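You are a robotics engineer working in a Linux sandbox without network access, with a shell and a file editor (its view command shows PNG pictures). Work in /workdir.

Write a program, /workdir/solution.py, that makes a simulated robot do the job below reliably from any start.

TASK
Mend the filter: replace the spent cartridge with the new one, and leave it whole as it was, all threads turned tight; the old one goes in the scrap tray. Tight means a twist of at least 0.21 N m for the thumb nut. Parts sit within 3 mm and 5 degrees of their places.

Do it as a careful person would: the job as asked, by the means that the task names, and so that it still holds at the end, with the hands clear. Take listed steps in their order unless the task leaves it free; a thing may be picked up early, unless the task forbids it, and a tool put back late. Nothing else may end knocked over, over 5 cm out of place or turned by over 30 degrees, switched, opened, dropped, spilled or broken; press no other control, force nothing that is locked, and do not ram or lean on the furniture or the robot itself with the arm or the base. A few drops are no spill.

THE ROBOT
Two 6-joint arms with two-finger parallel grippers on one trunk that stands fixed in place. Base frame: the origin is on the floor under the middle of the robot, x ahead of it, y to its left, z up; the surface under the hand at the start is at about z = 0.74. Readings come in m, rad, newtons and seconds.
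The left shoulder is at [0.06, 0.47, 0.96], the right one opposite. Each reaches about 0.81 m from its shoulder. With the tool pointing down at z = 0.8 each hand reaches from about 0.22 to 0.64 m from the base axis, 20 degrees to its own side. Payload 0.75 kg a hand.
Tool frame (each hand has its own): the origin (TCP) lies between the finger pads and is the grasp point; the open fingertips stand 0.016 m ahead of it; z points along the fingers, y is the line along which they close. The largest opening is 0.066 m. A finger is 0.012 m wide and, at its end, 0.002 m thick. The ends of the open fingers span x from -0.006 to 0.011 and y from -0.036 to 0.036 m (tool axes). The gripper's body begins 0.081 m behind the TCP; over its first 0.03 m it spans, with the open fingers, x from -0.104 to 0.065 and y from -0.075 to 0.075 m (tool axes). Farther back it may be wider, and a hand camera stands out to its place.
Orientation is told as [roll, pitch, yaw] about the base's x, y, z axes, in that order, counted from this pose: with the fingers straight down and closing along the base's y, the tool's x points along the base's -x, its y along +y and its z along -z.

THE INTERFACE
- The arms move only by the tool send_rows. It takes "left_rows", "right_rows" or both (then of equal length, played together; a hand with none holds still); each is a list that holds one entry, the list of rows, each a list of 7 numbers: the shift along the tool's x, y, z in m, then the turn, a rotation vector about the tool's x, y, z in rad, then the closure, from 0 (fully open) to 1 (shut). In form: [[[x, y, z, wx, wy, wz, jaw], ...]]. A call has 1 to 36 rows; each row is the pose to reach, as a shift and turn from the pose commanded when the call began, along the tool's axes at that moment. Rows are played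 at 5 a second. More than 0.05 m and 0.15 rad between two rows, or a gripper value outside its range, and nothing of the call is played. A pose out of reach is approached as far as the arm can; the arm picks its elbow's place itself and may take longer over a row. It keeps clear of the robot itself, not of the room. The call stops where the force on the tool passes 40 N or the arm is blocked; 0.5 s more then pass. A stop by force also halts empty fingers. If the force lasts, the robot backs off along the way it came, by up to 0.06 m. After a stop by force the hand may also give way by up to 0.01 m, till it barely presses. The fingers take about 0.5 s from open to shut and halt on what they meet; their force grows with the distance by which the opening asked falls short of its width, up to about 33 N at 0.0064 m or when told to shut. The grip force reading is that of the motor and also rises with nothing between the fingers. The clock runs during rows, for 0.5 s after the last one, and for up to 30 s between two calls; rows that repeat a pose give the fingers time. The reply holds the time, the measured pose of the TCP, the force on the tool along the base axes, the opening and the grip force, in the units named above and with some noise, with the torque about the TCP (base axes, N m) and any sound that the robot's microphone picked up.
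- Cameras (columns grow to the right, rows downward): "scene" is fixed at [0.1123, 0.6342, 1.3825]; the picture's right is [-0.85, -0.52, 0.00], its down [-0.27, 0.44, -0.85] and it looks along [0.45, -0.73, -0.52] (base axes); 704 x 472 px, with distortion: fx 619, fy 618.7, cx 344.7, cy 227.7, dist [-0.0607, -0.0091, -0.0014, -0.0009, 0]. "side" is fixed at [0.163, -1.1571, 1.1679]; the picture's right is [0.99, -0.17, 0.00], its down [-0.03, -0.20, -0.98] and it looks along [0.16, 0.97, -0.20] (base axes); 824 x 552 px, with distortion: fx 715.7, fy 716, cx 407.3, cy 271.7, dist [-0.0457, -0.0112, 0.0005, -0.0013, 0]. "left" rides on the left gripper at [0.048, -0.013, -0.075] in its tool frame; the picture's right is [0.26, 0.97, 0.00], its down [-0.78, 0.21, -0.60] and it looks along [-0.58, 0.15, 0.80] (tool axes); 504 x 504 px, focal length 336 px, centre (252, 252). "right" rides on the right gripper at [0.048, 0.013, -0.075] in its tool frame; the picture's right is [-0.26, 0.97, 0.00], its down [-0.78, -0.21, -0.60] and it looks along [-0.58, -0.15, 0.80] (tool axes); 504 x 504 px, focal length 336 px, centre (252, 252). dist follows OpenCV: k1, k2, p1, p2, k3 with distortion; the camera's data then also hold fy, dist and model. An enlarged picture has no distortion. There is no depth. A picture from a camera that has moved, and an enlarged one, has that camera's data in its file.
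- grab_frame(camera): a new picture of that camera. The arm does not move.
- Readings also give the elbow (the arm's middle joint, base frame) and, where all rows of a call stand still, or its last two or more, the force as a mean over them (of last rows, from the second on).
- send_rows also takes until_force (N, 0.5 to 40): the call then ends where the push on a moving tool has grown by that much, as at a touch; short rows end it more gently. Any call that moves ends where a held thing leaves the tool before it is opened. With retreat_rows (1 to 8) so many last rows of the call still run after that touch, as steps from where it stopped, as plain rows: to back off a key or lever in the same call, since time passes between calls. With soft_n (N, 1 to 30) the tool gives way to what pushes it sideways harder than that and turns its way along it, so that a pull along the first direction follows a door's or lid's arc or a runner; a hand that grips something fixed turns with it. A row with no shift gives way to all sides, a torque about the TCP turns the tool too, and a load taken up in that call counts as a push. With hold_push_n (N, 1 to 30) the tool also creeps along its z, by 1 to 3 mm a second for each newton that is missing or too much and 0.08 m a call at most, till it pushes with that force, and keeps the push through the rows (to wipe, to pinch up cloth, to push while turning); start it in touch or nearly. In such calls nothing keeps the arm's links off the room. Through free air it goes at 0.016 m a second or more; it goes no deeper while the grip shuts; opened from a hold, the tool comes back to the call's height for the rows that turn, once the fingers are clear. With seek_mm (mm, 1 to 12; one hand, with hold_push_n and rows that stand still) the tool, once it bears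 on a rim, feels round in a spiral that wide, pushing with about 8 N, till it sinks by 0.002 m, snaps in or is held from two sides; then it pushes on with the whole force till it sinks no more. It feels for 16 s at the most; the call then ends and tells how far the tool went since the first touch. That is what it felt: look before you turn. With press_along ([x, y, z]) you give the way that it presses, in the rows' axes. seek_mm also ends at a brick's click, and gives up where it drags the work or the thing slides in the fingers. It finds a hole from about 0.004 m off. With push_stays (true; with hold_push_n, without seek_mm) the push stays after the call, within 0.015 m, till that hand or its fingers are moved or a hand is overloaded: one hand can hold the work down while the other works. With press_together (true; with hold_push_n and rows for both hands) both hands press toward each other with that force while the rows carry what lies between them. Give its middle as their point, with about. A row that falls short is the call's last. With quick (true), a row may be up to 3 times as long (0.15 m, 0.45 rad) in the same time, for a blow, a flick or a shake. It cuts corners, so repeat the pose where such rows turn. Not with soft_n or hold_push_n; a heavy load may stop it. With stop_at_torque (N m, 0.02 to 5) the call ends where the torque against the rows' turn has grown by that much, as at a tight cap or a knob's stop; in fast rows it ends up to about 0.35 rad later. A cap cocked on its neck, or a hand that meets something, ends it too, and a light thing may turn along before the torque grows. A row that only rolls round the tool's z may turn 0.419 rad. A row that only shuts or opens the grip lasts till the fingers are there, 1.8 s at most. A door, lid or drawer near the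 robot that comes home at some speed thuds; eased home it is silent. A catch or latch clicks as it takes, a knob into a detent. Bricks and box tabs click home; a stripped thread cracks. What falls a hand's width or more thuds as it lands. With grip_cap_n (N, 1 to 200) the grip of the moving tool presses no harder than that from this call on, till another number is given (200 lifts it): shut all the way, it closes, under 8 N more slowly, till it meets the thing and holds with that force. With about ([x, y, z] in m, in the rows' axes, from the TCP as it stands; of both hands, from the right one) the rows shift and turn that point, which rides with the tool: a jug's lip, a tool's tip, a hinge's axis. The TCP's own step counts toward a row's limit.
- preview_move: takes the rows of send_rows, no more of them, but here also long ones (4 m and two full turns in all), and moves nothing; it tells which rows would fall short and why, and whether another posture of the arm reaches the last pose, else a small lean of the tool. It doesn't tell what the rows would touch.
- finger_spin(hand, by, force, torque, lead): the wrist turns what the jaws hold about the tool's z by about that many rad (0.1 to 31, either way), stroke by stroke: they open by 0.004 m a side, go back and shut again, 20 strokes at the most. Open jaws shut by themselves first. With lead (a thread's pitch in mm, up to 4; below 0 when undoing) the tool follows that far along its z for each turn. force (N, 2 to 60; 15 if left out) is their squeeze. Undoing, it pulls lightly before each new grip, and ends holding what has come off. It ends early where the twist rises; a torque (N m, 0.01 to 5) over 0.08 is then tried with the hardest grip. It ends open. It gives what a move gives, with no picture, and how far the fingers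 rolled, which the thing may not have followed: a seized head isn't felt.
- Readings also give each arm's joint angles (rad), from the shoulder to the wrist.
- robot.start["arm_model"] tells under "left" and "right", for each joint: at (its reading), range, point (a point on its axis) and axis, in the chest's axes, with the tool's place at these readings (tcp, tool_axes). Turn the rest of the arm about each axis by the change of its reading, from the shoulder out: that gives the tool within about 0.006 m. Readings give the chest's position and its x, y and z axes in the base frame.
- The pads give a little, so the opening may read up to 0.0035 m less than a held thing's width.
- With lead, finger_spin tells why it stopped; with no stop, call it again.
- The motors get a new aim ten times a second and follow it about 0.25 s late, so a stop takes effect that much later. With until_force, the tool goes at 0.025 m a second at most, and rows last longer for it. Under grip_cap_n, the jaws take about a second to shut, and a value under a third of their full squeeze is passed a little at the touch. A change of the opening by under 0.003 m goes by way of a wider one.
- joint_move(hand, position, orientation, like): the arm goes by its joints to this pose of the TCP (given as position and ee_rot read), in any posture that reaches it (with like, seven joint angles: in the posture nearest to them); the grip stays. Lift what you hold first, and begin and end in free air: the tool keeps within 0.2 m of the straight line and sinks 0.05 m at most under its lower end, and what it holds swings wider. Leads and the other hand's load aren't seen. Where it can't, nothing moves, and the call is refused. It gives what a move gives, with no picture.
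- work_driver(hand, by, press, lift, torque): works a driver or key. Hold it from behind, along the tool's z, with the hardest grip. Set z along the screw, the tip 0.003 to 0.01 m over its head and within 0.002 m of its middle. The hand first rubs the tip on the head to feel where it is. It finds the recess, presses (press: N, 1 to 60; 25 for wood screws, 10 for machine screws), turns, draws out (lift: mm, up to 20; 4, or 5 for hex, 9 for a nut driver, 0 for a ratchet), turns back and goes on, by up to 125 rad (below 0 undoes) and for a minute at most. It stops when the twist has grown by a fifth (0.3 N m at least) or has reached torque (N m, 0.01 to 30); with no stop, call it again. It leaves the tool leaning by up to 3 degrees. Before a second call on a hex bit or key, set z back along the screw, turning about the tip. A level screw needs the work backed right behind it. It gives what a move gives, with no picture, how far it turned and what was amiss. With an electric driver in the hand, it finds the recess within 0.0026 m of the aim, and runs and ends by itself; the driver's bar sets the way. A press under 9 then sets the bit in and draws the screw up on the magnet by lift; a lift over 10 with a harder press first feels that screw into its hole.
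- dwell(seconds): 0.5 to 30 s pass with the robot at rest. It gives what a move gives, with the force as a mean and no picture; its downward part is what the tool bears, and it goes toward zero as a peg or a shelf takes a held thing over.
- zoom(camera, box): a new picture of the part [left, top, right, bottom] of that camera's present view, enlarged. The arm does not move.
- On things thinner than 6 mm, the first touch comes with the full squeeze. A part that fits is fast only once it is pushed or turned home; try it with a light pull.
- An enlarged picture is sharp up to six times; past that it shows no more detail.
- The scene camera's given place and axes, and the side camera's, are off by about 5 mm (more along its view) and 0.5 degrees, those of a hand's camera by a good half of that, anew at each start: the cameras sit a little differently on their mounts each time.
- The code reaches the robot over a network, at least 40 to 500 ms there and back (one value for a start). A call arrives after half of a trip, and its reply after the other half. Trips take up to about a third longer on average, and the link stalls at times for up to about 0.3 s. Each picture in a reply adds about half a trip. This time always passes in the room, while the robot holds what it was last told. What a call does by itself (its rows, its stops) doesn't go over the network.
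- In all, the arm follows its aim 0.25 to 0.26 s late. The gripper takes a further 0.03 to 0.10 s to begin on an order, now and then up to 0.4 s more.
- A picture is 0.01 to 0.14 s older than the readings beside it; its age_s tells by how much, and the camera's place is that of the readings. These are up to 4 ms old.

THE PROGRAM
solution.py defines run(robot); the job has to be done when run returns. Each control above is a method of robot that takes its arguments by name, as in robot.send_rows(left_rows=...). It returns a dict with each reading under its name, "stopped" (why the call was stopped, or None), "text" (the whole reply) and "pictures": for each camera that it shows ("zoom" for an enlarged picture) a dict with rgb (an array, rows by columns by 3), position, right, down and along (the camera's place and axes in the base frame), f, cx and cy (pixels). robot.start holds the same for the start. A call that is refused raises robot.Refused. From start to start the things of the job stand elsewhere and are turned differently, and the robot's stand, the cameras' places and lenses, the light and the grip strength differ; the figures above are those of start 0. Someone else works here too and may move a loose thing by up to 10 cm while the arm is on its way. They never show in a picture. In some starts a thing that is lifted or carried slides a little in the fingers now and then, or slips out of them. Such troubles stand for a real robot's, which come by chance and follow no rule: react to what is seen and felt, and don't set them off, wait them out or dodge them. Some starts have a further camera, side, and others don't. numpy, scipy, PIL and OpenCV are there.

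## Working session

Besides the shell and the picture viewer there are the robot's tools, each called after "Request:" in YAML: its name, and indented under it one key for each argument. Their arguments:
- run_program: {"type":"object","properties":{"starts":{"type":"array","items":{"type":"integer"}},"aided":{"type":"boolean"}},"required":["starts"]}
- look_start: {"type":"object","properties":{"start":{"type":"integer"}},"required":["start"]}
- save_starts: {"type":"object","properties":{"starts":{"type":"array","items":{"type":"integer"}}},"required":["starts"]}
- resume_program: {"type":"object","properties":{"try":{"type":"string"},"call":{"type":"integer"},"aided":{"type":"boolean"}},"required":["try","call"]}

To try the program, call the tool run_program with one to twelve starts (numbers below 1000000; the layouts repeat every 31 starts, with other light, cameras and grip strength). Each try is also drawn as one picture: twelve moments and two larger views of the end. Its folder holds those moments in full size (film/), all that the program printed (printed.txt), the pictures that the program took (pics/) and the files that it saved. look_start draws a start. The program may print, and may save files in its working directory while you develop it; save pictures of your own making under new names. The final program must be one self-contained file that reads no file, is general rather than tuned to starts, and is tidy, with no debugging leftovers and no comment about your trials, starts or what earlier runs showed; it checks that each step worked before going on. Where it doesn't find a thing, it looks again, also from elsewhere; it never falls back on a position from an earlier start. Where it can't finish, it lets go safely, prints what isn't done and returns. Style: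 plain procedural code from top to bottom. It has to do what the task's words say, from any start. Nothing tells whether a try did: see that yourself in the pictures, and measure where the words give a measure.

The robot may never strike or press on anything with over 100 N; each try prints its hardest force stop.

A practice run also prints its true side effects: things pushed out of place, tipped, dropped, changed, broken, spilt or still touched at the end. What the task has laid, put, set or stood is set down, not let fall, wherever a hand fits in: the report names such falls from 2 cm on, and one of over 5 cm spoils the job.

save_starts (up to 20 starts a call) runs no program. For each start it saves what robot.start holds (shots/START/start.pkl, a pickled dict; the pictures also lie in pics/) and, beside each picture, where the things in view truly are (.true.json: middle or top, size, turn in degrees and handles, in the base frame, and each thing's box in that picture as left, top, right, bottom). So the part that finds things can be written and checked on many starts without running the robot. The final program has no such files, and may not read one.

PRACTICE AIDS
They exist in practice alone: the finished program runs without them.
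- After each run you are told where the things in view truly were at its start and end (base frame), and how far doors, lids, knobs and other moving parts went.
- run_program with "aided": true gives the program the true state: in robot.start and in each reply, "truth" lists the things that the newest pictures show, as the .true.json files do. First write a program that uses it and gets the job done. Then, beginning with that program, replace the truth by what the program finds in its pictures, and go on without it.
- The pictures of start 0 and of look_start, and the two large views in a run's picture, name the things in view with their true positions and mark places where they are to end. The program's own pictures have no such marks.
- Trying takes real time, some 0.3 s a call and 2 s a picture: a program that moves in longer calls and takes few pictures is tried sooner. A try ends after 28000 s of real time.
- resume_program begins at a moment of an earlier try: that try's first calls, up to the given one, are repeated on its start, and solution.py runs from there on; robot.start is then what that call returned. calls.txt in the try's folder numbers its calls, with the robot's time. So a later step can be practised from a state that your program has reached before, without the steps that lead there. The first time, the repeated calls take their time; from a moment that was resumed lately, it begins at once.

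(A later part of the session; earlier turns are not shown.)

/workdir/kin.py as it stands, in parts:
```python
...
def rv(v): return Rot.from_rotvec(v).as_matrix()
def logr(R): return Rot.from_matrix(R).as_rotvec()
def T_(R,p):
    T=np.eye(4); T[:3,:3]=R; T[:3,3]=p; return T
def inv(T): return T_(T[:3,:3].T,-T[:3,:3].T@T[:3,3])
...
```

Request:
run_program:
  starts: [0,4,1]
  aided: true

```text
start 0: the program ran to its end; ended at 56 s after 52 calls; force stops 0; side effects: none; picture: runs/005_start0/film.png
truly, at the start (base frame, m): new cartridge middle [0.347, 0.113, 0.787], turned -116.0 degrees; filter bell middle [0.433, 0.02, 0.822], turned -90.0 degrees; thumb nut middle [0.433, 0.02, 0.884], turned -90.0 degrees; spent cartridge middle [0.433, 0.02, 0.817], turned -90.0 degrees; scrap top [0.423, -0.195, 0.744], turned -90.0 degrees; scrap tray middle [0.423, -0.195, 0.754], turned -90.0 degrees; plunger knob middle [0.353, 0.375, 0.752], turned -90.0 degrees
truly, at the end (base frame, m): new cartridge middle [0.347, 0.113, 0.787], turned -116.0 degrees; filter bell middle [0.433, 0.02, 0.822], turned -90.0 degrees; thumb nut middle [0.433, 0.02, 0.884], turned -90.0 degrees; spent cartridge middle [0.433, 0.02, 0.817], turned -90.0 degrees; scrap top [0.423, -0.195, 0.744], turned -90.0 degrees; plunger knob middle [0.353, 0.375, 0.752], turned -90.0 degrees; scrap tray middle [0.423, -0.195, 0.754], turned -90.0 degrees; plunger knob middle [0.353, 0.47, 0.752], turned -90.0 degrees; locking collar middle [0.448, 0.375, 0.751], turned -90.0 degrees; cane sugar box middle [0.348, -0.562, 0.755], turned 3.0 degrees; locking collar middle [0.448, 0.47, 0.751], turned -90.0 degrees; spout middle [0.552, 0.387, 0.787], turned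 -90.0 degrees; shipping label middle [0.531, -0.542, 0.815], turned -90.0 degrees; spout middle [0.552, 0.443, 0.787], turned -90.0 degrees
left [0.3359 0.0902 0.96  ] [0.3351, 0.0946, 0.9516] None
left [0.365  0.0691 0.912 ] [0.3602, 0.0716, 0.9038] None
left [0.309  0.1226 0.9386] [0.3081, 0.1238, 0.9262] None
left [0.3371 0.1028 0.8994] [0.3345, 0.1036, 0.8962] None
left [0.326  0.0335 0.944 ] [0.3249, 0.036, 0.9372] None
left [0.3456 0.0831 0.944 ] [0.345, 0.0835, 0.9273] None
left [0.3866 0.1173 0.944 ] [0.3851, 0.118, 0.9281] None
left [0.3456 0.0831 0.944 ] [0.3445, 0.0854, 0.9277] None
left [0.363  0.0527 0.9958] [0.3616, 0.0587, 0.9834] None
left [ 0.2463 -0.0074  0.9967] [0.2418, -0.004, 0.9718] None
left [0.3359 0.0902 0.96  ] [0.3334, 0.0939, 0.9386] None
right [ 0.3389 -0.0541  0.96  ] [0.3369, -0.0566, 0.9536] None
right [ 0.3671 -0.0319  0.912 ] [0.3637, -0.0356, 0.9037] None
right [ 0.3134 -0.0876  0.9386] [0.3123, -0.0882, 0.922] None
right [ 0.3406 -0.0667  0.8994] [0.338, -0.0677, 0.8944] None
right [0.3267 0.0021 0.944 ] [0.3272, -0.0002, 0.9358] None
right [ 0.3483 -0.0467  0.944 ] [0.3465, -0.0478, 0.9251] None
right [ 0.3906 -0.0792  0.944 ] [0.3903, -0.0819, 0.9249] None
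right [ 0.3483 -0.0467  0.944 ] [0.3477, -0.0496, 0.9257] None
right [ 0.3644 -0.0156  0.9958] [0.3575, -0.0278, 0.9681] None
right [0.2453 0.0396 0.9967] [0.2364, 0.0275, 0.9517] None
right [ 0.3389 -0.0541  0.96  ] [0.3352, -0.0643, 0.9182] None

start 4: the program ran to its end; ended at 52 s after 52 calls; force stops 0; side effects: none; picture: runs/005_start4/film.png
truly, at the start (base frame, m): new cartridge middle [0.478, 0.342, 0.787], turned 87.0 degrees; filter bell middle [0.483, 0.07, 0.822], turned -90.0 degrees; thumb nut middle [0.483, 0.07, 0.884], turned -90.0 degrees; spent cartridge middle [0.483, 0.07, 0.817], turned -90.0 degrees; scrap top [0.473, -0.145, 0.744], turned -90.0 degrees; scrap tray middle [0.473, -0.145, 0.754], turned -90.0 degrees; plunger knob middle [0.403, 0.425, 0.752], turned -90.0 degrees; locking collar middle [0.498, 0.425, 0.751], turned -90.0 degrees; plunger knob middle [0.403, 0.52, 0.752], turned -90.0 degrees; spout middle [0.602, 0.437, 0.787], turned -90.0 degrees
truly, at the end (base frame, m): new cartridge middle [0.478, 0.342, 0.787], turned 87.0 degrees; filter bell middle [0.483, 0.07, 0.822], turned -90.0 degrees; thumb nut middle [0.483, 0.07, 0.884], turned -90.0 degrees; spent cartridge middle [0.483, 0.07, 0.817], turned -90.0 degrees; scrap top [0.473, -0.145, 0.744], turned -90.0 degrees; cane sugar box middle [0.398, -0.512, 0.755], turned 3.0 degrees; plunger knob middle [0.403, 0.425, 0.752], turned -90.0 degrees; scrap tray middle [0.473, -0.145, 0.754], turned -90.0 degrees; drip coffee box middle [0.398, -0.607, 0.761], turned -2.0 degrees; plunger knob middle [0.403, 0.52, 0.752], turned -90.0 degrees; locking collar middle [0.498, 0.425, 0.751], turned -90.0 degrees; shipping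 label middle [0.581, -0.492, 0.815], turned -90.0 degrees; cocoa tin middle [0.518, -0.617, 0.76], turned -90.0 degrees; locking collar middle [0.498, 0.52, 0.751], turned -90.0 degrees; label feeder middle [0.614, -0.492, 0.777], turned -90.0 degrees
left [0.3781 0.1279 0.96  ] [0.376, 0.1306, 0.9535] None
left [0.4096 0.1105 0.912 ] [0.405, 0.1126, 0.9052] None
left [0.3475 0.1568 0.9386] [0.3456, 0.1577, 0.9259] None
left [0.3778 0.1406 0.8994] [0.3748, 0.141, 0.8968] None
left [0.3752 0.0705 0.944 ] [0.3751, 0.0733, 0.9364] None
left [0.3886 0.1221 0.944 ] [0.3867, 0.1226, 0.9276] None
left [0.4251 0.161  0.944 ] [0.4224, 0.1614, 0.9277] None
left [0.3886 0.1221 0.944 ] [0.3872, 0.1239, 0.9281] None
left [0.4095 0.094  0.9958] [0.4072, 0.098, 0.9835] None
left [0.301  0.0202 0.9967] [0.2972, 0.0238, 0.9725] None
left [0.3781 0.1279 0.96  ] [0.375, 0.1321, 0.9376] None
right [ 0.3879 -0.0028  0.96  ] [0.3891, -0.0033, 0.9558] None
right [0.4164 0.019  0.912 ] [0.3904, -0.0016, 0.9412] None
right [ 0.3619 -0.036   0.9386] [0.336, -0.0573, 0.9612] None
right [ 0.3894 -0.0154  0.8994] [0.3612, -0.0358, 0.9353] None
right [0.3764 0.0535 0.944 ] [0.3538, 0.0264, 0.9745] None
right [0.3974 0.0045 0.944 ] [0.3761, -0.0228, 0.957] None
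right [ 0.4393 -0.0286  0.944 ] [0.4186, -0.0543, 0.9583] None
right [0.3974 0.0045 0.944 ] [0.3761, -0.0226, 0.9589] None
right [0.4139 0.0353 0.9958] [0.3806, -0.0156, 0.9827] None
right [0.2956 0.0922 0.9967] [0.2572, 0.0349, 0.9629] None
right [ 0.3879 -0.0028  0.96  ] [0.3627, -0.0462, 0.933] None

start 1: the program ran to its end; ended at 52 s after 52 calls; force stops 0; side effects: none; picture: runs/005_start1/film.png
truly, at the start (base frame, m): new cartridge middle [0.356, 0.128, 0.787], turned -97.0 degrees; filter bell middle [0.433, -0.03, 0.822], turned -90.0 degrees; thumb nut middle [0.433, -0.03, 0.884], turned -90.0 degrees; spent cartridge middle [0.433, -0.03, 0.817], turned -90.0 degrees; scrap top [0.423, -0.245, 0.744], turned -90.0 degrees; scrap tray middle [0.423, -0.245, 0.754], turned -90.0 degrees; plunger knob middle [0.353, 0.325, 0.752], turned -90.0 degrees; locking collar middle [0.448, 0.325, 0.751], turned -90.0 degrees; spout middle [0.552, 0.337, 0.787], turned -90.0 degrees; plunger knob middle [0.353, 0.42, 0.752], turned -90.0 degrees; locking collar middle [0.448, 0.42, 0.751], turned -90.0 degrees; spout middle [0.552, 0.393, 0.787], turned -90.0 degrees
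truly, at the end (base frame, m): new cartridge middle [0.356, 0.128, 0.787], turned -97.0 degrees; filter bell middle [0.433, -0.03, 0.822], turned -90.0 degrees; thumb nut middle [0.433, -0.03, 0.884], turned -90.0 degrees; spent cartridge middle [0.433, -0.03, 0.817], turned -90.0 degrees; scrap top [0.423, -0.245, 0.744], turned -90.0 degrees; plunger knob middle [0.353, 0.325, 0.752], turned -90.0 degrees; plunger knob middle [0.353, 0.42, 0.752], turned -90.0 degrees; locking collar middle [0.448, 0.325, 0.751], turned -90.0 degrees; locking collar middle [0.448, 0.42, 0.751], turned -90.0 degrees; scrap tray middle [0.423, -0.245, 0.754], turned -90.0 degrees; spout middle [0.552, 0.337, 0.787], turned -90.0 degrees; spout middle [0.552, 0.393, 0.787], turned -90.0 degrees; spout holder middle [0.578, 0.365, 0.752], turned -90.0 degrees; cane sugar box middle [0.348, -0.612, 0.755], turned 3.0 degrees
left [0.3396 0.045  0.96  ] [0.3389, 0.0475, 0.9518] None
left [0.3676 0.0225 0.912 ] [0.3646, 0.0259, 0.9037] None
left [0.3144 0.0788 0.9386] [0.3137, 0.0803, 0.9243] None
left [0.3415 0.0576 0.8994] [0.3395, 0.0576, 0.8968] None
left [ 0.3268 -0.011   0.944 ] [0.3271, -0.0084, 0.9358] None
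left [0.3489 0.0375 0.944 ] [0.3478, 0.0392, 0.9245] None
left [0.3916 0.0696 0.944 ] [0.3885, 0.0717, 0.925] None
left [0.3489 0.0375 0.944 ] [0.3485, 0.0401, 0.9255] None
left [0.3648 0.0063 0.9958] [0.3584, 0.0225, 0.9646] None
left [ 0.2452 -0.0478  0.9967] [0.2363, -0.0321, 0.9481] None
left [0.3396 0.045  0.96  ] [0.3351, 0.0577, 0.914] None
right [ 0.3351 -0.0991  0.96  ] [0.3341, -0.1022, 0.9529] None
right [ 0.3645 -0.0784  0.912 ] [0.3616, -0.0823, 0.9046] None
right [ 0.3079 -0.1312  0.9386] [0.3071, -0.1321, 0.9277] None
right [ 0.3362 -0.1117  0.8994] [0.3337, -0.1118, 0.8969] None
right [ 0.3259 -0.0423  0.944 ] [0.3255, -0.0465, 0.9365] None
right [ 0.3449 -0.0922  0.944 ] [0.3436, -0.0925, 0.9281] None
right [ 0.3855 -0.1268  0.944 ] [0.3834, -0.1278, 0.9282] None
right [ 0.3449 -0.0922  0.944 ] [0.3442, -0.0945, 0.9278] None
right [ 0.3626 -0.062   0.9958] [0.362, -0.0661, 0.9838] None
right [ 0.2466 -0.0005  0.9967] [0.2441, -0.0025, 0.975] None
right [ 0.3351 -0.0991  0.96  ] [0.3341, -0.1022, 0.9396] None
```

```bash
cd /workdir; cat > m2.py <<'E'
import pickle,cv2,numpy as np,sys
log=pickle.load(open(sys.argv[1],'rb'))
ids=[int(a) for a in sys.argv[2:]]
ims=[log[i]['pic']['rgb'][:,:,::-1] for i in ids]
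while len(ims)%4: ims.append(ims[0]*0)
cv2.imwrite('v/a.png',np.vstack([np.hstack(ims[k:k+4]) for k in range(0,len(ims),4)]))
E
ls runs/005_start0; python3 m2.py runs/005_start0/log.pkl 0 1 2 3 8 9 11 14
```

```text
calls.txt
film
film.png
log.pkl
pics
printed.txt
solution.py
```

View /workdir/v/a.png

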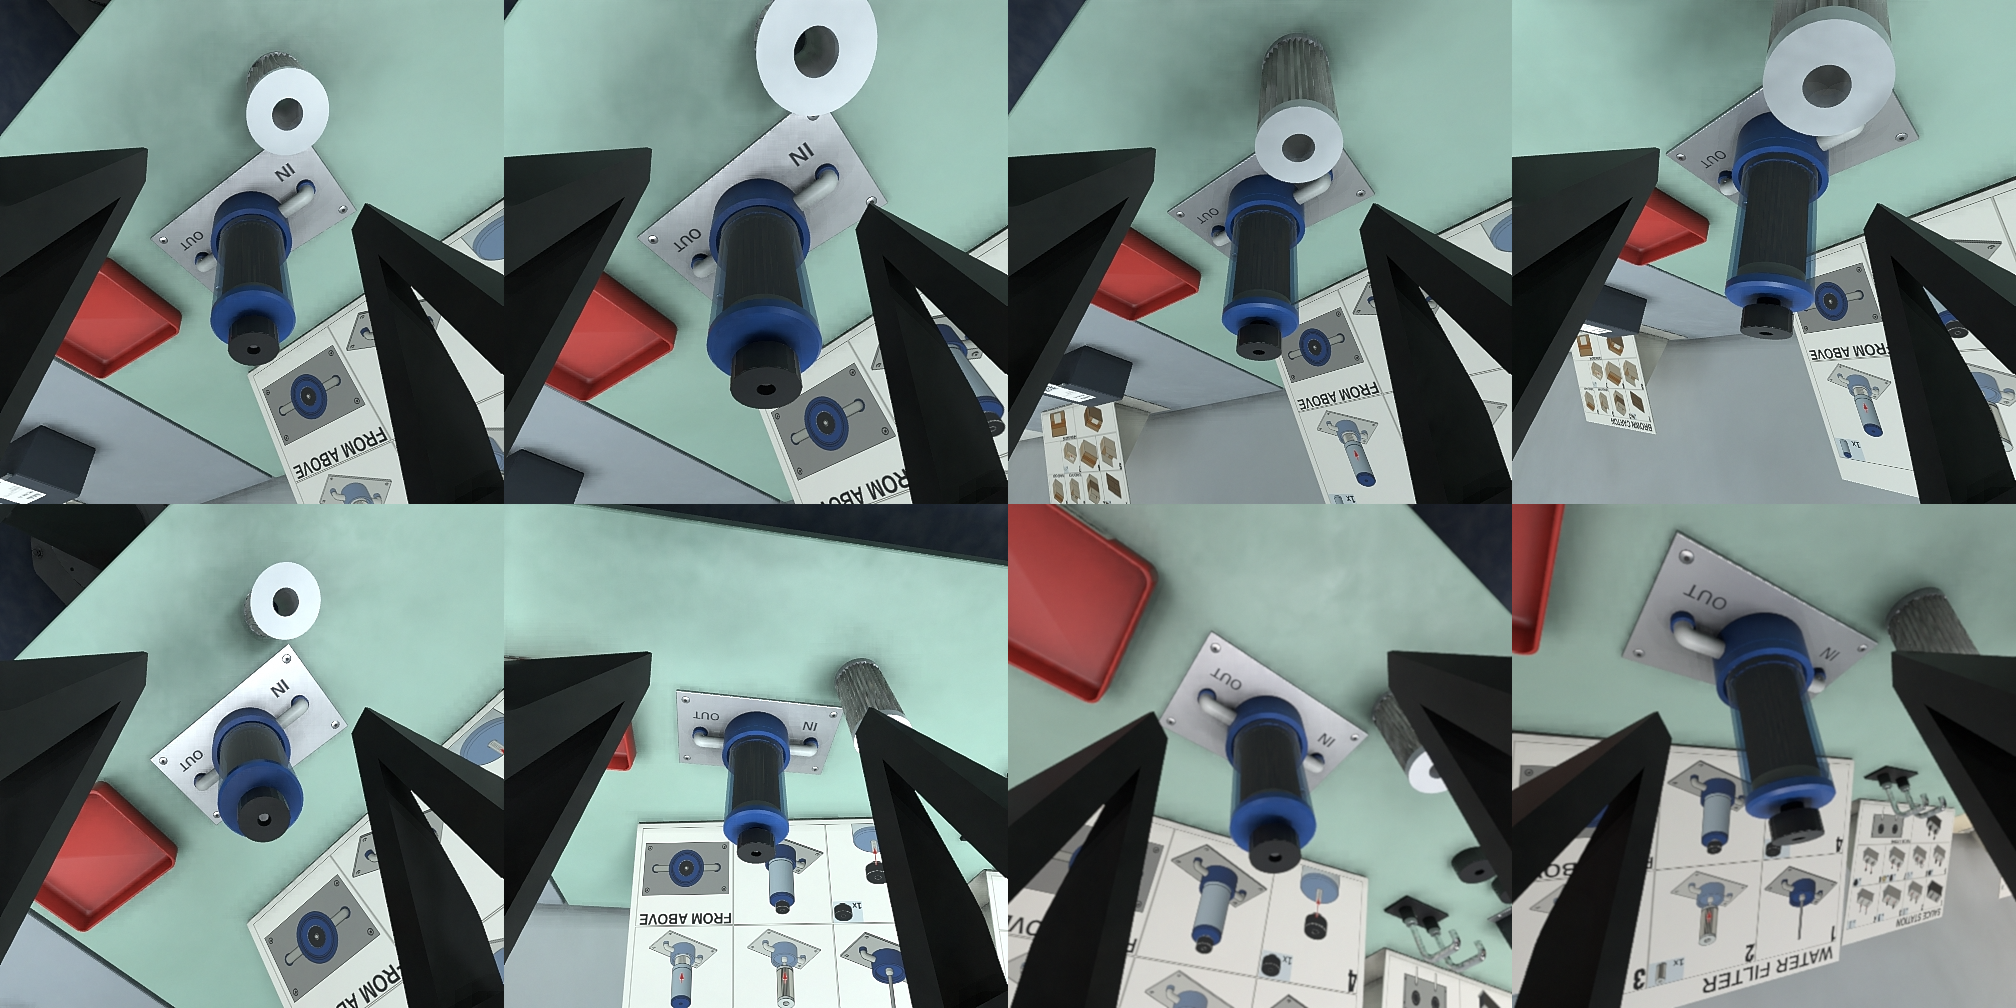

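```bash
cd /workdir; cat > meas.py <<'E'
import json,numpy as np
np.set_printoptions(precision=4,suppress=True)
def cam(f): 
    c=json.load(open(f)); return c
def ray(c,u,v): return np.array(c['along'])+np.array(c['right'])*(u-c['cx'])/c['f']+np.array(c['down'])*(v-c['cy'])/c['f']
def onz(c,u,v,z):
    d=ray(c,u,v); p=np.array(c['position']); return p+d*(z-p[2])/d[2]
c=cam('runs/003_start0/pics/002_zoom.json'); print(c)
for n,(u,v) in dict(c1=(164,322),c2=(331,392),c3=(469,200),s1=(188,315),s2=(322,373),s3=(449,201),foot=(268,322)).items(): print(n,onz(c,u,v,0.743))
print('nut',onz(c,330,41,0.895), 'cart',onz(c,392,293,0.834))
c=cam('runs/003_start0/pics/003_zoom.json'); print(c)
p=np.array(c['position']); D=np.linalg.norm(np.array([0.433,0.02])-p[:2])
def hz(u,v,r=0):
    d=ray(c,u,v); t=(D-r)/np.linalg.norm(d[:2]); return p[2]+d[2]*t
def w(a,b,v): return (b-a)/c['f']*((np.array([0.433,0.02,hz(a,v)])-p)@c['along'])
z0=hz(475,51)-0.895
print('nut w',w(430,520,55),'neck',w(452,496,102),'bell',w(395,553,120),'cup',w(370,571,365),'tube',w(393,551,300))
for n,v,r in [('nut top front',64,.016),('nut head bottom',98,.016),('neck bottom',113,.008),('cap top front',130,.026),('cap chamfer',138,.029),('cap bottom',147,.029),('cart cap bottom',166,.023),('cup top front',394,.037),('cup line',411,.037),('cup bottom',478,.037),('bell ring',372,.029)]: print(n,hz(472,v,r)-z0)
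E
python3 meas.py
```

```text
{'position': [0.1123, 0.6342, 1.3825], 'right': [-0.8525, -0.5227, 0.0], 'down': [-0.2719, 0.4434, -0.8541], 'along': [0.4465, -0.7281, -0.5201], 'f': 1608.1, 'cx': 232.6, 'cy': -58.0, 'age_s': 0.084}
c1 [0.4831 0.1018 0.743 ]
c2 [0.3804 0.0984 0.743 ]
c3 [ 0.3824 -0.0799  0.743 ]
s1 [0.4748 0.0904 0.743 ]
s2 [0.3908 0.0892 0.743 ]
s3 [ 0.3923 -0.0727  0.743 ]
foot [0.4343 0.0719 0.743 ]
nut [0.4342 0.0107 0.895 ] cart [0.3473 0.1039 0.834 ]
{'position': [0.163, -1.1571, 1.1679], 'right': [0.9861, -0.1661, 0.0], 'down': [-0.0337, -0.1999, -0.9792], 'along': [0.1627, 0.9656, -0.2027], 'f': 3411.7, 'cx': 279.0, 'cy': -15.8, 'age_s': 0.094}
nut w 0.03261791865751145 neck 0.015992117111120262 bell 0.05749160295541336 cup 0.07425319860859282 tube 0.058132453446548514
nut top front 0.893850599453427
nut head bottom 0.8813422899359482
neck bottom 0.8738373138390539
cap top front 0.8720377556006215
cap chamfer 0.8698624917830333
cap bottom 0.866562951380985
cart cap bottom 0.858008861085192
cup top front 0.7772504363099205
cup line 0.7708589653492118
cup bottom 0.745537168161703
bell ring 0.7828791909688735
```

```bash
cd /workdir; cat > vis.py <<'E'
from scipy.ndimage import map_coordinates
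CH={'blue':np.array([-1.,0,1]),'plate':np.array([1.3,-2.2,0.9]),'dark':-np.ones(3)/3,'white':np.array([0.6,-0.6,1.0]),'light':np.ones(3)/3,'red':np.array([1.,-1,0]),'any':np.zeros(3)}
def cam_pose(pic):
    U,_,V=np.linalg.svd(np.array([pic['right'],pic['down'],pic['along']]).T)
    return T_(U@V,pic['position'])
def app(T,P): return P@T[:3,:3].T+T[:3,3]
def project(pic,P):
    z=np.maximum(P[...,2],1e-3); x=P[...,0]/z; y=P[...,1]/z
    if 'dist' in pic:
        k1,k2,p1,p2,k3=pic['dist']; s=np.minimum(x*x+y*y,1.0); g=1+s*(k1+s*(k2+s*k3))
        x,y=x*g+2*p1*x*y+p2*(s+2*x*x),y*g+p1*(s+2*y*y)+2*p2*x*y
    return np.stack([pic['f']*x+pic['cx']-0.5,pic.get('fy',pic['f'])*y+pic['cy']-0.5],-1)
def outline(feats,eye,step=0.003):
    P=[];T=[];O=[];C=[];I=[]
    for i,(kind,ch,*a) in enumerate(feats):
        if kind in('ring','hole','near','far'):
            r,z=a[:2]; c=np.r_[a[2] if len(a)>2 else (0,0),z]
            t=np.linspace(0,2*np.pi,max(12,int(2*np.pi*r/step)),endpoint=False)
            o=np.c_[np.cos(t),np.sin(t),0*t]; face=o@(eye-c)-r
            if kind=='near': o=o[face>0]
            if kind=='far': o=o[face<0]
            p=c+r*o; tg=np.cross([0,0,1],o)
            if kind=='hole': o=-o
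        elif kind=='side':
            r,z0,z1=a; d=np.hypot(*eye[:2])
            if d<r*1.3: continue
            n=max(3,int((z1-z0)/step)); zs=z0+(z1-z0)*(np.arange(n)+0.5)/n
            t=np.repeat(np.arctan2(eye[1],eye[0])+np.arccos(r/d)*np.array([-1,1]),n)
            o=np.c_[np.cos(t),np.sin(t),0*t]; p=r*o+np.outer(np.tile(zs,2),[0,0,1]); tg=np.tile([0,0,1.],(2*n,1))
        else:
            A,B,out,drop=map(np.array,a); n=max(3,int(np.linalg.norm(B-A)/step/1.3))
            p=A+np.outer((np.arange(n)+0.5)/n,B-A)
            if (eye-A)@out>0: p=p-[0,0,drop]
            tg=np.tile((B-A)/np.linalg.norm(B-A),(n,1)); o=np.tile(out,(n,1))
        P.append(p);T.append(tg);O.append(o);C.append(np.tile(CH[ch],(len(p),1)));I.append(np.full(len(p),i))
    return [np.concatenate(a) for a in (P,T,O,C,I)]
def hidden(P,eye,solids):
    hid=np.zeros(len(P),bool); D=eye-P
    for r,z0,z1 in solids:
        a=(D[:,:2]**2).sum(1)+1e-12; b=(P[:,:2]*D[:,:2]).sum(1); c=(P[:,:2]**2).sum(1)-r*r
        s=np.sqrt(np.maximum(b*b-a*c,0)); dz=np.where(np.abs(D[:,2])<1e-9,1e-9,D[:,2])
        ta,tb=(z0-P[:,2])/dz,(z1-P[:,2])/dz
        lo=np.maximum(np.maximum((-b-s)/a,np.minimum(ta,tb)),0); hi=np.minimum(np.minimum((-b+s)/a,np.maximum(ta,tb)),1)
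        hid|=(hi-lo)*np.linalg.norm(D,axis=1)>0.002
    return hid
def profiles(pic,uv,n,ch,W):
    d=np.arange(-W-1,W+1.01,0.5); img=pic['img']
    g=uv[:,None]+n[:,None]*d[None,:,None]
    v=cv2.remap(img,g[...,0].astype('f4'),g[...,1].astype('f4'),cv2.INTER_LINEAR,borderMode=cv2.BORDER_REPLICATE)
    dv=(v[:,:-4]-v[:,4:])
    s=np.einsum('ndc,nc->nd',dv,ch)
    free=~ch.any(1)
    s[free]=np.linalg.norm(dv[free],axis=2)/1.7
    return np.maximum(s,0)
def prep(pic):
    pic=dict(pic); pic['img']=cv2.GaussianBlur(pic['rgb'].astype('f4'),(0,0),0.8); return pic
def samples(pic,Tc,body,others,step=0.003):
    """Tc: body in the camera frame; others: [(Tc,solids)]"""
    eye=inv(Tc)[:3,3]
    P,T,O,C,I=outline(body['edges'],eye,step)
    Pc=app(Tc,P); ok=(Pc[:,2]>0.02)&~hidden(P,eye,body['solids'])
    for To,s in others: ok&=~hidden(app(inv(To),Pc),inv(To)[:3,3],s)
    uv=project(pic,Pc); t=project(pic,app(Tc,P+1e-4*T))-uv; o=project(pic,app(Tc,P+1e-4*O))-uv
    n=np.c_[t[:,1],-t[:,0]]; n/=np.linalg.norm(n,axis=1)[:,None]+1e-12; n*=np.where((n*o).sum(1)<0,-1,1)[:,None]
    H,Wd=pic['rgb'].shape[:2]
    ok&=(uv[:,0]>3)&(uv[:,0]<Wd-4)&(uv[:,1]>3)&(uv[:,1]<H-4)
    if 'mask' in pic: ok[ok]=pic['mask'][uv[ok,1].astype(int),uv[ok,0].astype(int)]==0
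    return P[ok],uv[ok],n[ok],C[ok],I[ok]
def nudge(x): return T_(rv(x[3:]),x[:3])
def jac(pic,Tc,P,n):
    uv=project(pic,app(Tc,P))
    return np.stack([((project(pic,app(Tc@nudge(e*1e-5),P))-uv)*n).sum(1)/1e-5 for e in np.eye(6)],1)
def peaks(S,W,sig):
    d=np.arange(S.shape[1])*0.5-W
    pk=np.zeros_like(S,bool); pk[:,1:-1]=(S[:,1:-1]>=S[:,:-2])&(S[:,1:-1]>S[:,2:])&(S[:,1:-1]>4)
    sc=pk*S/(S+25)*np.exp(-0.5*(d/sig)**2)
    k=np.clip(sc.argmax(1),1,S.shape[1]-2); i=np.arange(len(S))
    a,b,c=S[i,k-1],S[i,k],S[i,k+1]
    off=d[k]+0.5*np.clip(0.5*(a-c)/np.minimum(a-2*b+c,-1e-6),-1,1)
    return off,pk[i,k]*b/(b+15)
def draw(pic,sets,scale=2):
    im=cv2.resize(pic['rgb'][:,:,::-1].copy(),None,fx=scale,fy=scale,interpolation=cv2.INTER_CUBIC)
    for uv,col in sets:
        for u,v in uv: cv2.circle(im,(int(((u+0.5)*scale-0.5)*16),int(((v+0.5)*scale-0.5)*16)),16,col,-1,cv2.LINE_AA,4)
    return im
E
cat > geo.py <<'E'
def base_model(g):
    a,b,t=g['pa'],g['pb'],g['pt']
    E=[('line','plate',(sx*a,-b,t),(sx*a,b,t),(sx,0,0),t) for sx in(-1,1)]+[('line','plate',(-a,sy*b,t),(a,sy*b,t),(0,sy,0),t) for sy in(-1,1)]
    E+=[('near','blue',g['cr'],g['cz0']),('side','blue',g['cr'],t+0.002,g['cz1']-0.002),('far','blue',g['cr'],g['cz1'])]
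    return dict(edges=E,solids=[(g['cr'],t,g['cz1'])])
def whole_model(g):
    m=base_model(g)
    m['edges']+=[('near','blue',0.029,g['bz0']),('side','blue',0.029,g['bz0'],g['bz1']),('far','blue',0.029,g['bz1']),
      ('far','dark',g['nr'],g['nz1']),('side','dark',g['nr'],g['nz0'],g['nz1']),('near','dark',g['nr'],g['nz0'])]
    m['solids']+=[(0.029,0.03,g['bz1']),(g['nr'],g['nz0'],g['nz1'])]
    return m
G0=dict(pa=0.05,pb=0.09,pt=0.004,cr=0.037,cz0=0.004,cz1=0.038,bz0=0.126,bz1=0.132,nr=0.016,nz0=0.141,nz1=0.155)
def search(pic,Tc,body,others,sig,W,rng,blur,n=1500,it=6):
    P,uv,nn,C,I=samples(pic,Tc,body,others,0.004)
    S=profiles(pic,uv,nn,C,W); S=S/(S+20); J=jac(pic,Tc,P,nn)
    L=sig if sig.ndim==2 else np.diag(sig); A=J@L
    mu=np.zeros(A.shape[1]); cov=np.eye(len(mu))
    for k in range(it):
        b=max(1,blur*(0.7**k)); Sb=cv2.GaussianBlur(S.astype('f4'),(int(b*8)|1,1),b*2)*np.sqrt(b)
        X=rng.multivariate_normal(mu,cov,n); X[0]=mu
        idx=np.clip(((X@A.T+W)*2+0.5).astype(int),0,S.shape[1]-1)
        sc=Sb[np.arange(len(S)),idx].sum(1)-0.5*(X**2).sum(1)
        el=X[np.argsort(-sc)[:30]]; mu=el[:10].mean(0); cov=np.cov(el.T)*1.3+1e-5*np.eye(len(mu))
    return Tc@nudge(L@mu)
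def refine(pic,Tc,body,others,sigs=(3,2,1.5,1,1,1)):
    for s in sigs:
        P,uv,nn,C,I=samples(pic,Tc,body,others,0.002); W=int(3*s)+1
        off,w=peaks(profiles(pic,uv,nn,C,W),W,s*1.5); J=jac(pic,Tc,P,nn); w=w/(1+(off/s)**2)**2
        H=J.T@(J*w[:,None])+np.diag(1/np.r_[[0.003]*3,[0.02]*3]**2)
        Tc=Tc@nudge(np.linalg.solve(H,J.T@(w*off)))
    return Tc,(P,uv,nn,C,I,off,w,J)
E
cat > t1.py <<'E'
exec(open('kin.py').read());exec(open('vis.py').read());exec(open('geo.py').read())
np.set_printoptions(precision=2,suppress=True,linewidth=200)
rng=np.random.default_rng(0); body=whole_model(G0); out=[];ims=[]
for run in ('005_start0','005_start4','005_start1'):
  log=pickle.load(open(f'runs/{run}/log.pkl','rb'))
  for k,e in enumerate(log):
    pic=prep(e['pic']); F=T_(np.eye(3),np.r_[e['F'][:2],0.74]); T0=inv(cam_pose(pic))@F
    # camera rotations about itself expressed as body nudges
    eye=inv(T0)[:3,3]; L=np.zeros((6,6))
    for i in range(3):
        w=np.eye(3)[i]*0.04; L[:,i]=np.r_[np.cross(w,-eye),w]; L[i,3+i]=0.008
    best=None
    for rep in range(3):
        Tc=search(pic,T0,body,[],L,50,rng,5); Tc=search(pic,Tc,body,[],L*0.4,20,rng,2)
        Tc,res=refine(pic,Tc,body,[])
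        if best is None or res[6].sum()>best[1][6].sum(): best=Tc,res
    Tc,res=best
    true=F@inv(Tc); rd=cam_pose(pic)
    print(run,k,e['h'],'dpos',(true[:3,3]-rd[:3,3])*1000,'drot',np.degrees(logr(true[:3,:3]@rd[:3,:3].T)),'q %.2f'%res[6].mean())
    out.append(dict(e,run=run,Tc=Tc,true=true,qual=res[6].mean()))
    if run=='005_start0' and k in(0,3,8,14): ims.append(draw(pic,[(res[1],(0,255,255))])[100:900,200:800])
pickle.dump(out,open('fits.pkl','wb')); cv2.imwrite('v/a.png',np.hstack(ims))
E
time python3 t1.py
```

```text
005_start0 0 left dpos [-1.77  0.78  3.19] drot [ 0.35 -0.09 -1.88] q 0.34
005_start0 1 left dpos [-1.04  0.66  2.87] drot [ 0.36 -0.15 -2.08] q 0.32
005_start0 2 left dpos [-2.4   1.58  1.07] drot [ 0.67 -0.87 -2.2 ] q 0.38
005_start0 3 left dpos [-1.84  1.3  -0.35] drot [ 0.96 -1.35 -2.19] q 0.35
005_start0 4 left dpos [0.47 3.21 4.39] drot [ 0.52  0.23 -3.19] q 0.38
005_start0 5 left dpos [-1.55  0.5   3.35] drot [ 0.3  -0.03 -1.85] q 0.35
005_start0 6 left dpos [-1.9   1.12  3.15] drot [ 0.32  0.11 -1.65] q 0.34
005_start0 7 left dpos [-1.77  0.32  3.51] drot [ 0.28 -0.07 -1.73] q 0.33
005_start0 8 left dpos [-2.07  2.66  2.61] drot [-0.12 -0.06 -2.53] q 0.33
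005_start0 9 left dpos [0.08 2.8  4.65] drot [ 0.86  0.02 -2.94] q 0.42
005_start0 10 left dpos [-1.74  0.57  3.03] drot [ 0.38 -0.13 -1.97] q 0.35
005_start0 11 right dpos [-1.59 -2.23 -4.92] drot [ 1.74  0.29 -3.15] q 0.34
005_start0 12 right dpos [-0.4  -2.45 -4.97] drot [ 1.77  0.2  -3.13] q 0.32
005_start0 13 right dpos [-2.41 -0.22 -4.33] drot [ 2.17  1.12 -4.34] q 0.32
005_start0 14 right dpos [-1.12 -0.06 -3.83] drot [ 2.52  1.19 -4.54] q 0.33
005_start0 15 right dpos [ 1.54 -2.66 -0.45] drot [ 1.37  1.67 -2.87] q 0.35
005_start0 16 right dpos [-0.83 -2.35 -5.13] drot [ 1.71  0.21 -3.14] q 0.34
005_start0 17 right dpos [-4.14 -1.34 -3.6 ] drot [ 1.88  0.73 -4.75] q 0.28
005_start0 18 right dpos [-1.08 -2.42 -5.22] drot [ 1.74  0.16 -3.1 ] q 0.32
005_start0 19 right dpos [-0.15 -0.38 -0.73] drot [ 1.53  0.55 -3.65] q 0.31
005_start0 20 right dpos [-0.5  -2.36 -0.64] drot [ 1.24  1.95 -2.89] q 0.37
005_start0 21 right dpos [-1.02 -2.03 -5.33] drot [ 1.97  0.44 -3.46] q 0.32
005_start4 0 left dpos [-3.41 -0.75 -3.84] drot [ 0.9  -1.19 -0.97] q 0.34
005_start4 1 left dpos [-2.86  1.29 -6.32] drot [ 0.88 -1.95 -2.07] q 0.32
005_start4 2 left dpos [-3.23 -0.23 -5.98] drot [ 0.82 -1.59 -1.72] q 0.39
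005_start4 3 left dpos [-2.26 -1.23 -6.4 ] drot [ 0.89 -1.65 -2.15] q 0.39
005_start4 4 left dpos [-2.55  0.3  -4.1 ] drot [ 0.95 -1.16 -1.85] q 0.40
005_start4 5 left dpos [-3.61 -0.38 -4.43] drot [ 0.88 -1.29 -1.03] q 0.33
005_start4 6 left dpos [-3.22 -0.23 -2.95] drot [ 1.13 -0.78 -0.61] q 0.34
005_start4 7 left dpos [-3.71 -0.39 -4.51] drot [ 0.89 -1.31 -1.07] q 0.33
005_start4 8 left dpos [-4.05 -0.97 -2.98] drot [ 0.86 -0.69 -0.08] q 0.36
005_start4 9 left dpos [-3.29  0.07 -4.39] drot [ 0.85 -1.58 -1.86] q 0.39
005_start4 10 left dpos [-3.83 -0.52 -4.25] drot [ 0.86 -1.29 -1.03] q 0.35
005_start4 11 right dpos [-7.43 -5.01  8.42] drot [ 2.09 -0.19  2.59] q 0.32
005_start4 12 right dpos [-5.77 -4.31  3.92] drot [1.22 0.52 2.84] q 0.32
005_start4 13 right dpos [-10.26  -5.48   5.04] drot [ 1.48 -1.23  2.39] q 0.34
005_start4 14 right dpos [-8.77 -6.38  3.37] drot [ 0.97 -2.01  2.04] q 0.34
005_start4 15 right dpos [-9.35 -2.12 11.83] drot [ 2.03 -0.42  2.81] q 0.34
005_start4 16 right dpos [-8.14 -5.23  7.08] drot [ 2.02 -0.38  2.61] q 0.31
005_start4 17 right dpos [-5.59 -6.58  7.6 ] drot [ 2.02 -0.26  2.23] q 0.30
005_start4 18 right dpos [-7.36 -5.35  6.88] drot [ 2.02 -0.4   2.77] q 0.31
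005_start4 19 right dpos [-7.22 -3.73 15.4 ] drot [ 3.19 -0.92  2.45] q 0.33
005_start4 20 right dpos [-11.73  -6.94   8.49] drot [ 0.7  -0.19  3.95] q 0.38
005_start4 21 right dpos [-8.24 -5.86  4.86] drot [ 1.52 -1.24  2.45] q 0.34
005_start1 0 left dpos [3.09 5.42 5.56] drot [ 3.68  0.11 -2.56] q 0.38
005_start1 1 left dpos [3.47 5.29 5.22] drot [ 3.62  0.12 -2.64] q 0.36
005_start1 2 left dpos [2.39 8.89 0.84] drot [ 3.83 -0.63 -3.45] q 0.41
005_start1 3 left dpos [ 1.93  8.85 -1.33] drot [ 4.01 -1.   -3.66] q 0.39
005_start1 4 left dpos [5.13 7.81 4.3 ] drot [ 3.94  0.01 -3.98] q 0.38
005_start1 5 left dpos [3.32 5.59 5.21] drot [ 3.57  0.16 -2.65] q 0.40
005_start1 6 left dpos [3.05 5.2  6.05] drot [ 3.51  0.58 -2.39] q 0.37
005_start1 7 left dpos [3.09 5.53 5.07] drot [ 3.59  0.14 -2.6 ] q 0.37
005_start1 8 left dpos [-0.1   7.77 -6.9 ] drot [ 5.94  2.38 -1.72] q 0.35
005_start1 9 left dpos [5.93 8.22 1.81] drot [ 4.25 -0.99 -3.39] q 0.45
005_start1 10 left dpos [2.64 7.15 3.07] drot [ 3.71 -0.26 -3.13] q 0.37
005_start1 11 right dpos [ 0.79 -3.34  2.01] drot [-0.57  0.47  2.33] q 0.37
005_start1 12 right dpos [ 1.53 -3.93  1.21] drot [-0.51  0.21  2.83] q 0.40
005_start1 13 right dpos [-1.02 -4.06 -0.33] drot [-0.96 -0.17  1.97] q 0.40
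005_start1 14 right dpos [-0.13 -3.93 -1.67] drot [-1.29 -0.67  1.82] q 0.38
005_start1 15 right dpos [ 2.91 -3.66  4.03] drot [-0.88  1.05  2.85] q 0.40
005_start1 16 right dpos [ 0.57 -2.97  2.07] drot [-0.53  0.63  2.06] q 0.36
005_start1 17 right dpos [-1.38 -2.86  2.81] drot [-0.42  1.07  1.24] q 0.35
005_start1 18 right dpos [ 1.12 -4.23  1.15] drot [-0.52  0.22  2.82] q 0.40
005_start1 19 right dpos [ 1.67 -2.43  0.57] drot [-0.88  2.17  1.39] q 0.40
005_start1 20 right dpos [ 2.92 -3.62  2.5 ] drot [-1.49  0.63  2.75] q 0.40
005_start1 21 right dpos [ 0.9  -4.28  1.12] drot [-0.59  0.28  2.66] q 0.38
real	0m13.075s
user	0m23.752s
sys	0m0.725s
```

View /workdir/v/a.png

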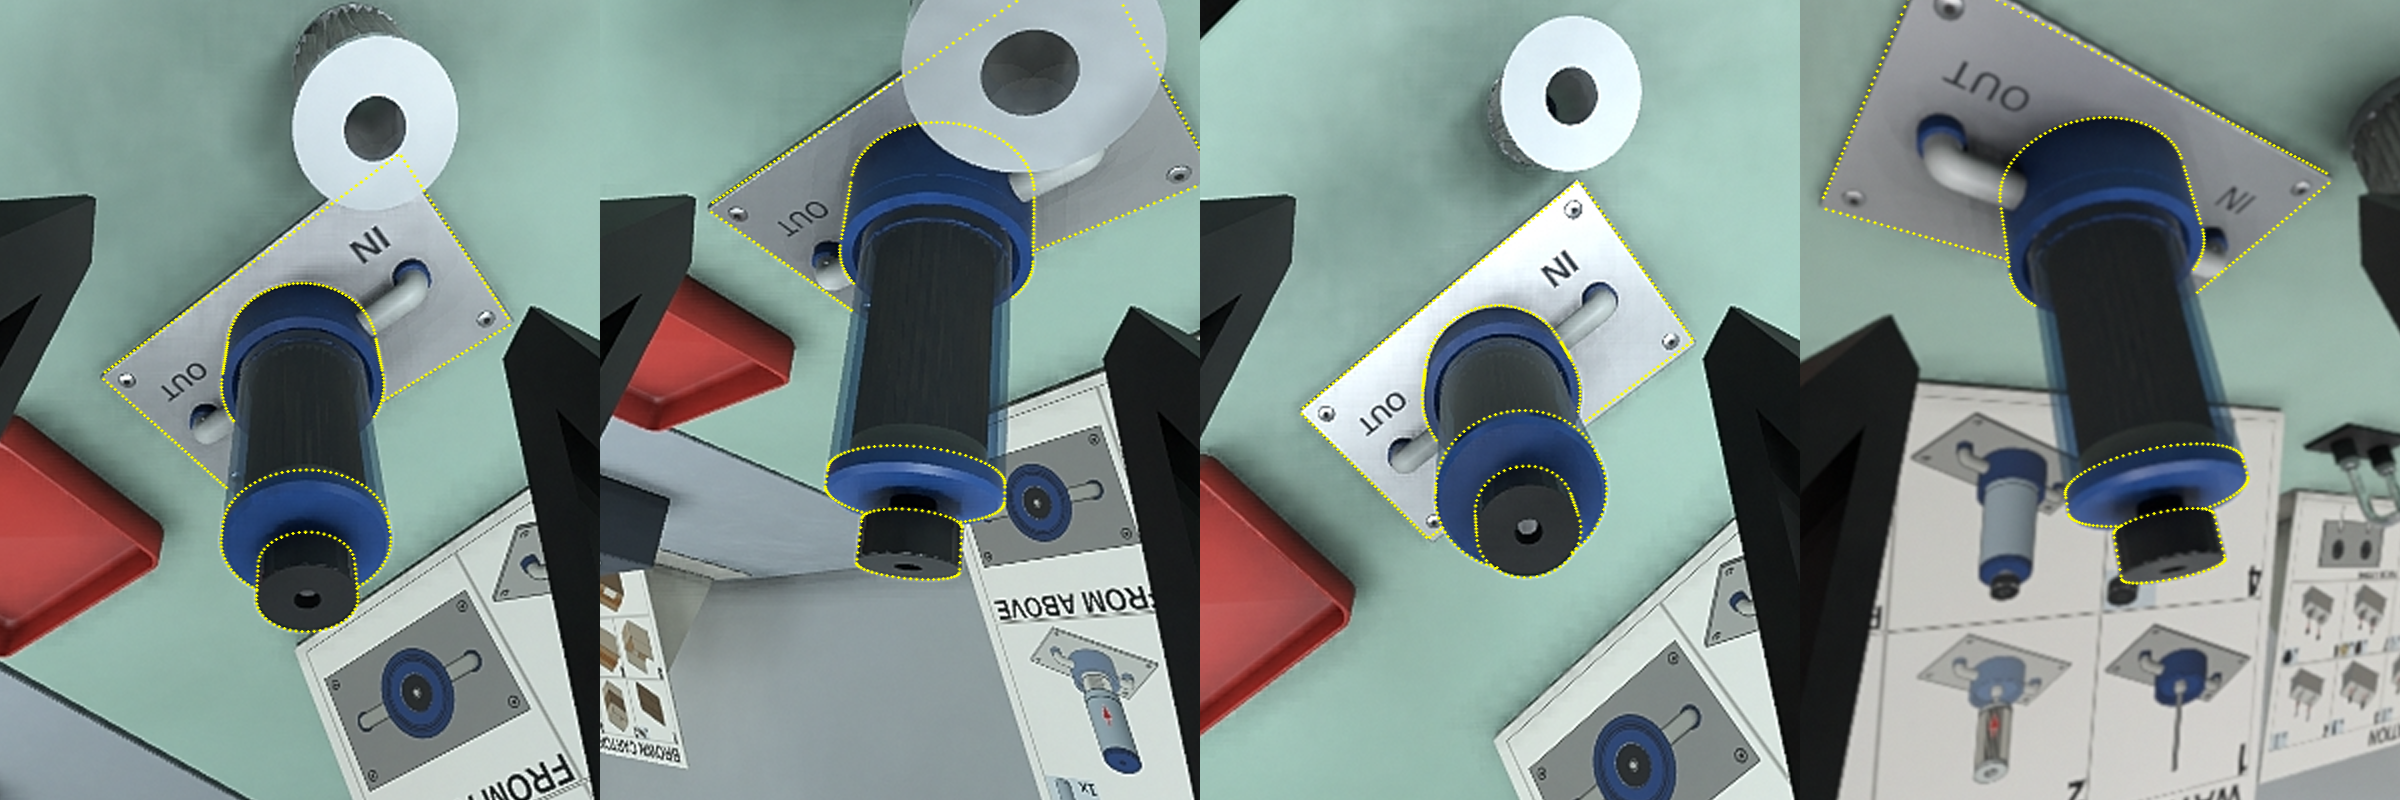

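```bash
cd /workdir; sed -i 's/(sx,0,0),t) for/(sx,0,0),0) for/; s/(0,sy,0),t) for/(0,sy,0),0) for/' geo.py; cat > t2.py <<'E'
exec(open('kin.py').read());exec(open('vis.py').read());exec(open('geo.py').read())
np.set_printoptions(precision=2,suppress=True,linewidth=200)
fits=pickle.load(open('fits.pkl','rb')); g=dict(G0)
tie={'pa':[(0,'r'),(1,'r')],'pb':[(2,'r'),(3,'r')],'pt':[(i,'z') for i in range(4)],'cr':[(4,'r'),(5,'r'),(6,'r')],'cz0':[(4,'z')],'cz1':[(6,'z')],'bz0':[(7,'z')],'bz1':[(9,'z')],'nr':[(10,'r'),(11,'r'),(12,'r')],'nz0':[(12,'z')]}
items=[]
for e in fits:
    items.append([prep(e['pic']),e['Tc']])
    if 'zoom' in e:
        z=prep(e['zoom']); items.append([z,inv(cam_pose(z))@cam_pose(e['pic'])@e['Tc']])
for it in range(6):
    body=whole_model(g); H=np.eye(len(tie))*1e4; b=np.zeros(len(tie)); q=[]
    for item in items:
        pic=item[0]; Tc,(P,uv,nn,C,I,off,w,J)=refine(pic,item[1],body,[],(2,1.5,1)); item[1]=Tc; q.append(w.mean())
        O=P*[1,1,0]; O/=np.linalg.norm(O,axis=1)[:,None]
        O[I<2]=np.sign(O[I<2])*[1,0,0]; k=(I==2)|(I==3); O[k]=np.sign(O[k])*[0,1,0]
        d={'r':((project(pic,app(Tc,P+1e-5*O))-uv)*nn).sum(1)/1e-5,'z':((project(pic,app(Tc,P+[0,0,1e-5]))-uv)*nn).sum(1)/1e-5}
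        Jg=np.stack([sum(d[t]*(I==i) for i,t in l) for l in tie.values()],1)
        A=J.T@(J*w[:,None]); Jp=Jg-J@np.linalg.solve(A,J.T@(Jg*w[:,None]))
        H+=Jp.T@(Jp*w[:,None]); b+=Jp.T@(w*off)
    for k,x in zip(tie,np.linalg.solve(H,b)): g[k]+=x
    print({k:round(float(v)*1000,2) for k,v in g.items()},np.mean(q))
ims=[]
for i in (0,1,2,3):
  s=pickle.load(open(f'shots/{i}/start.pkl','rb'))
  ims.append(np.vstack([cv2.resize((255*(s['pictures'][h]['rgb'][100:330,:,::-1]/255.)**0.55).astype('u1'),None,fx=1,fy=1) for h in('left','right')]))
cv2.imwrite('v/a.png',np.hstack(ims))
E
python3 t2.py
```

```text
{'pa': 50.69, 'pb': 90.68, 'pt': 3.35, 'cr': 37.04, 'cz0': 4.0, 'cz1': 37.99, 'bz0': 126.06, 'bz1': 132.03, 'nr': 16.03, 'nz0': 140.99, 'nz1': 155.0} 0.32877491764463257
{'pa': 51.07, 'pb': 91.08, 'pt': 2.99, 'cr': 37.06, 'cz0': 4.0, 'cz1': 37.96, 'bz0': 126.12, 'bz1': 132.04, 'nr': 16.07, 'nz0': 140.97, 'nz1': 155.0} 0.35312036641644773
{'pa': 51.28, 'pb': 91.3, 'pt': 2.77, 'cr': 37.06, 'cz0': 4.0, 'cz1': 37.94, 'bz0': 126.16, 'bz1': 132.04, 'nr': 16.1, 'nz0': 140.95, 'nz1': 155.0} 0.3606611913517979
{'pa': 51.4, 'pb': 91.4, 'pt': 2.63, 'cr': 37.04, 'cz0': 3.99, 'cz1': 37.92, 'bz0': 126.18, 'bz1': 132.04, 'nr': 16.13, 'nz0': 140.93, 'nz1': 155.0} 0.36400564998587953
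{'pa': 51.51, 'pb': 91.48, 'pt': 2.5, 'cr': 37.02, 'cz0': 3.99, 'cz1': 37.9, 'bz0': 126.2, 'bz1': 132.03, 'nr': 16.15, 'nz0': 140.91, 'nz1': 155.0} 0.36580061153301774
{'pa': 51.61, 'pb': 91.56, 'pt': 2.38, 'cr': 37.0, 'cz0': 3.98, 'cz1': 37.89, 'bz0': 126.21, 'bz1': 132.02, 'nr': 16.17, 'nz0': 140.91, 'nz1': 155.0} 0.36763698844889425
```

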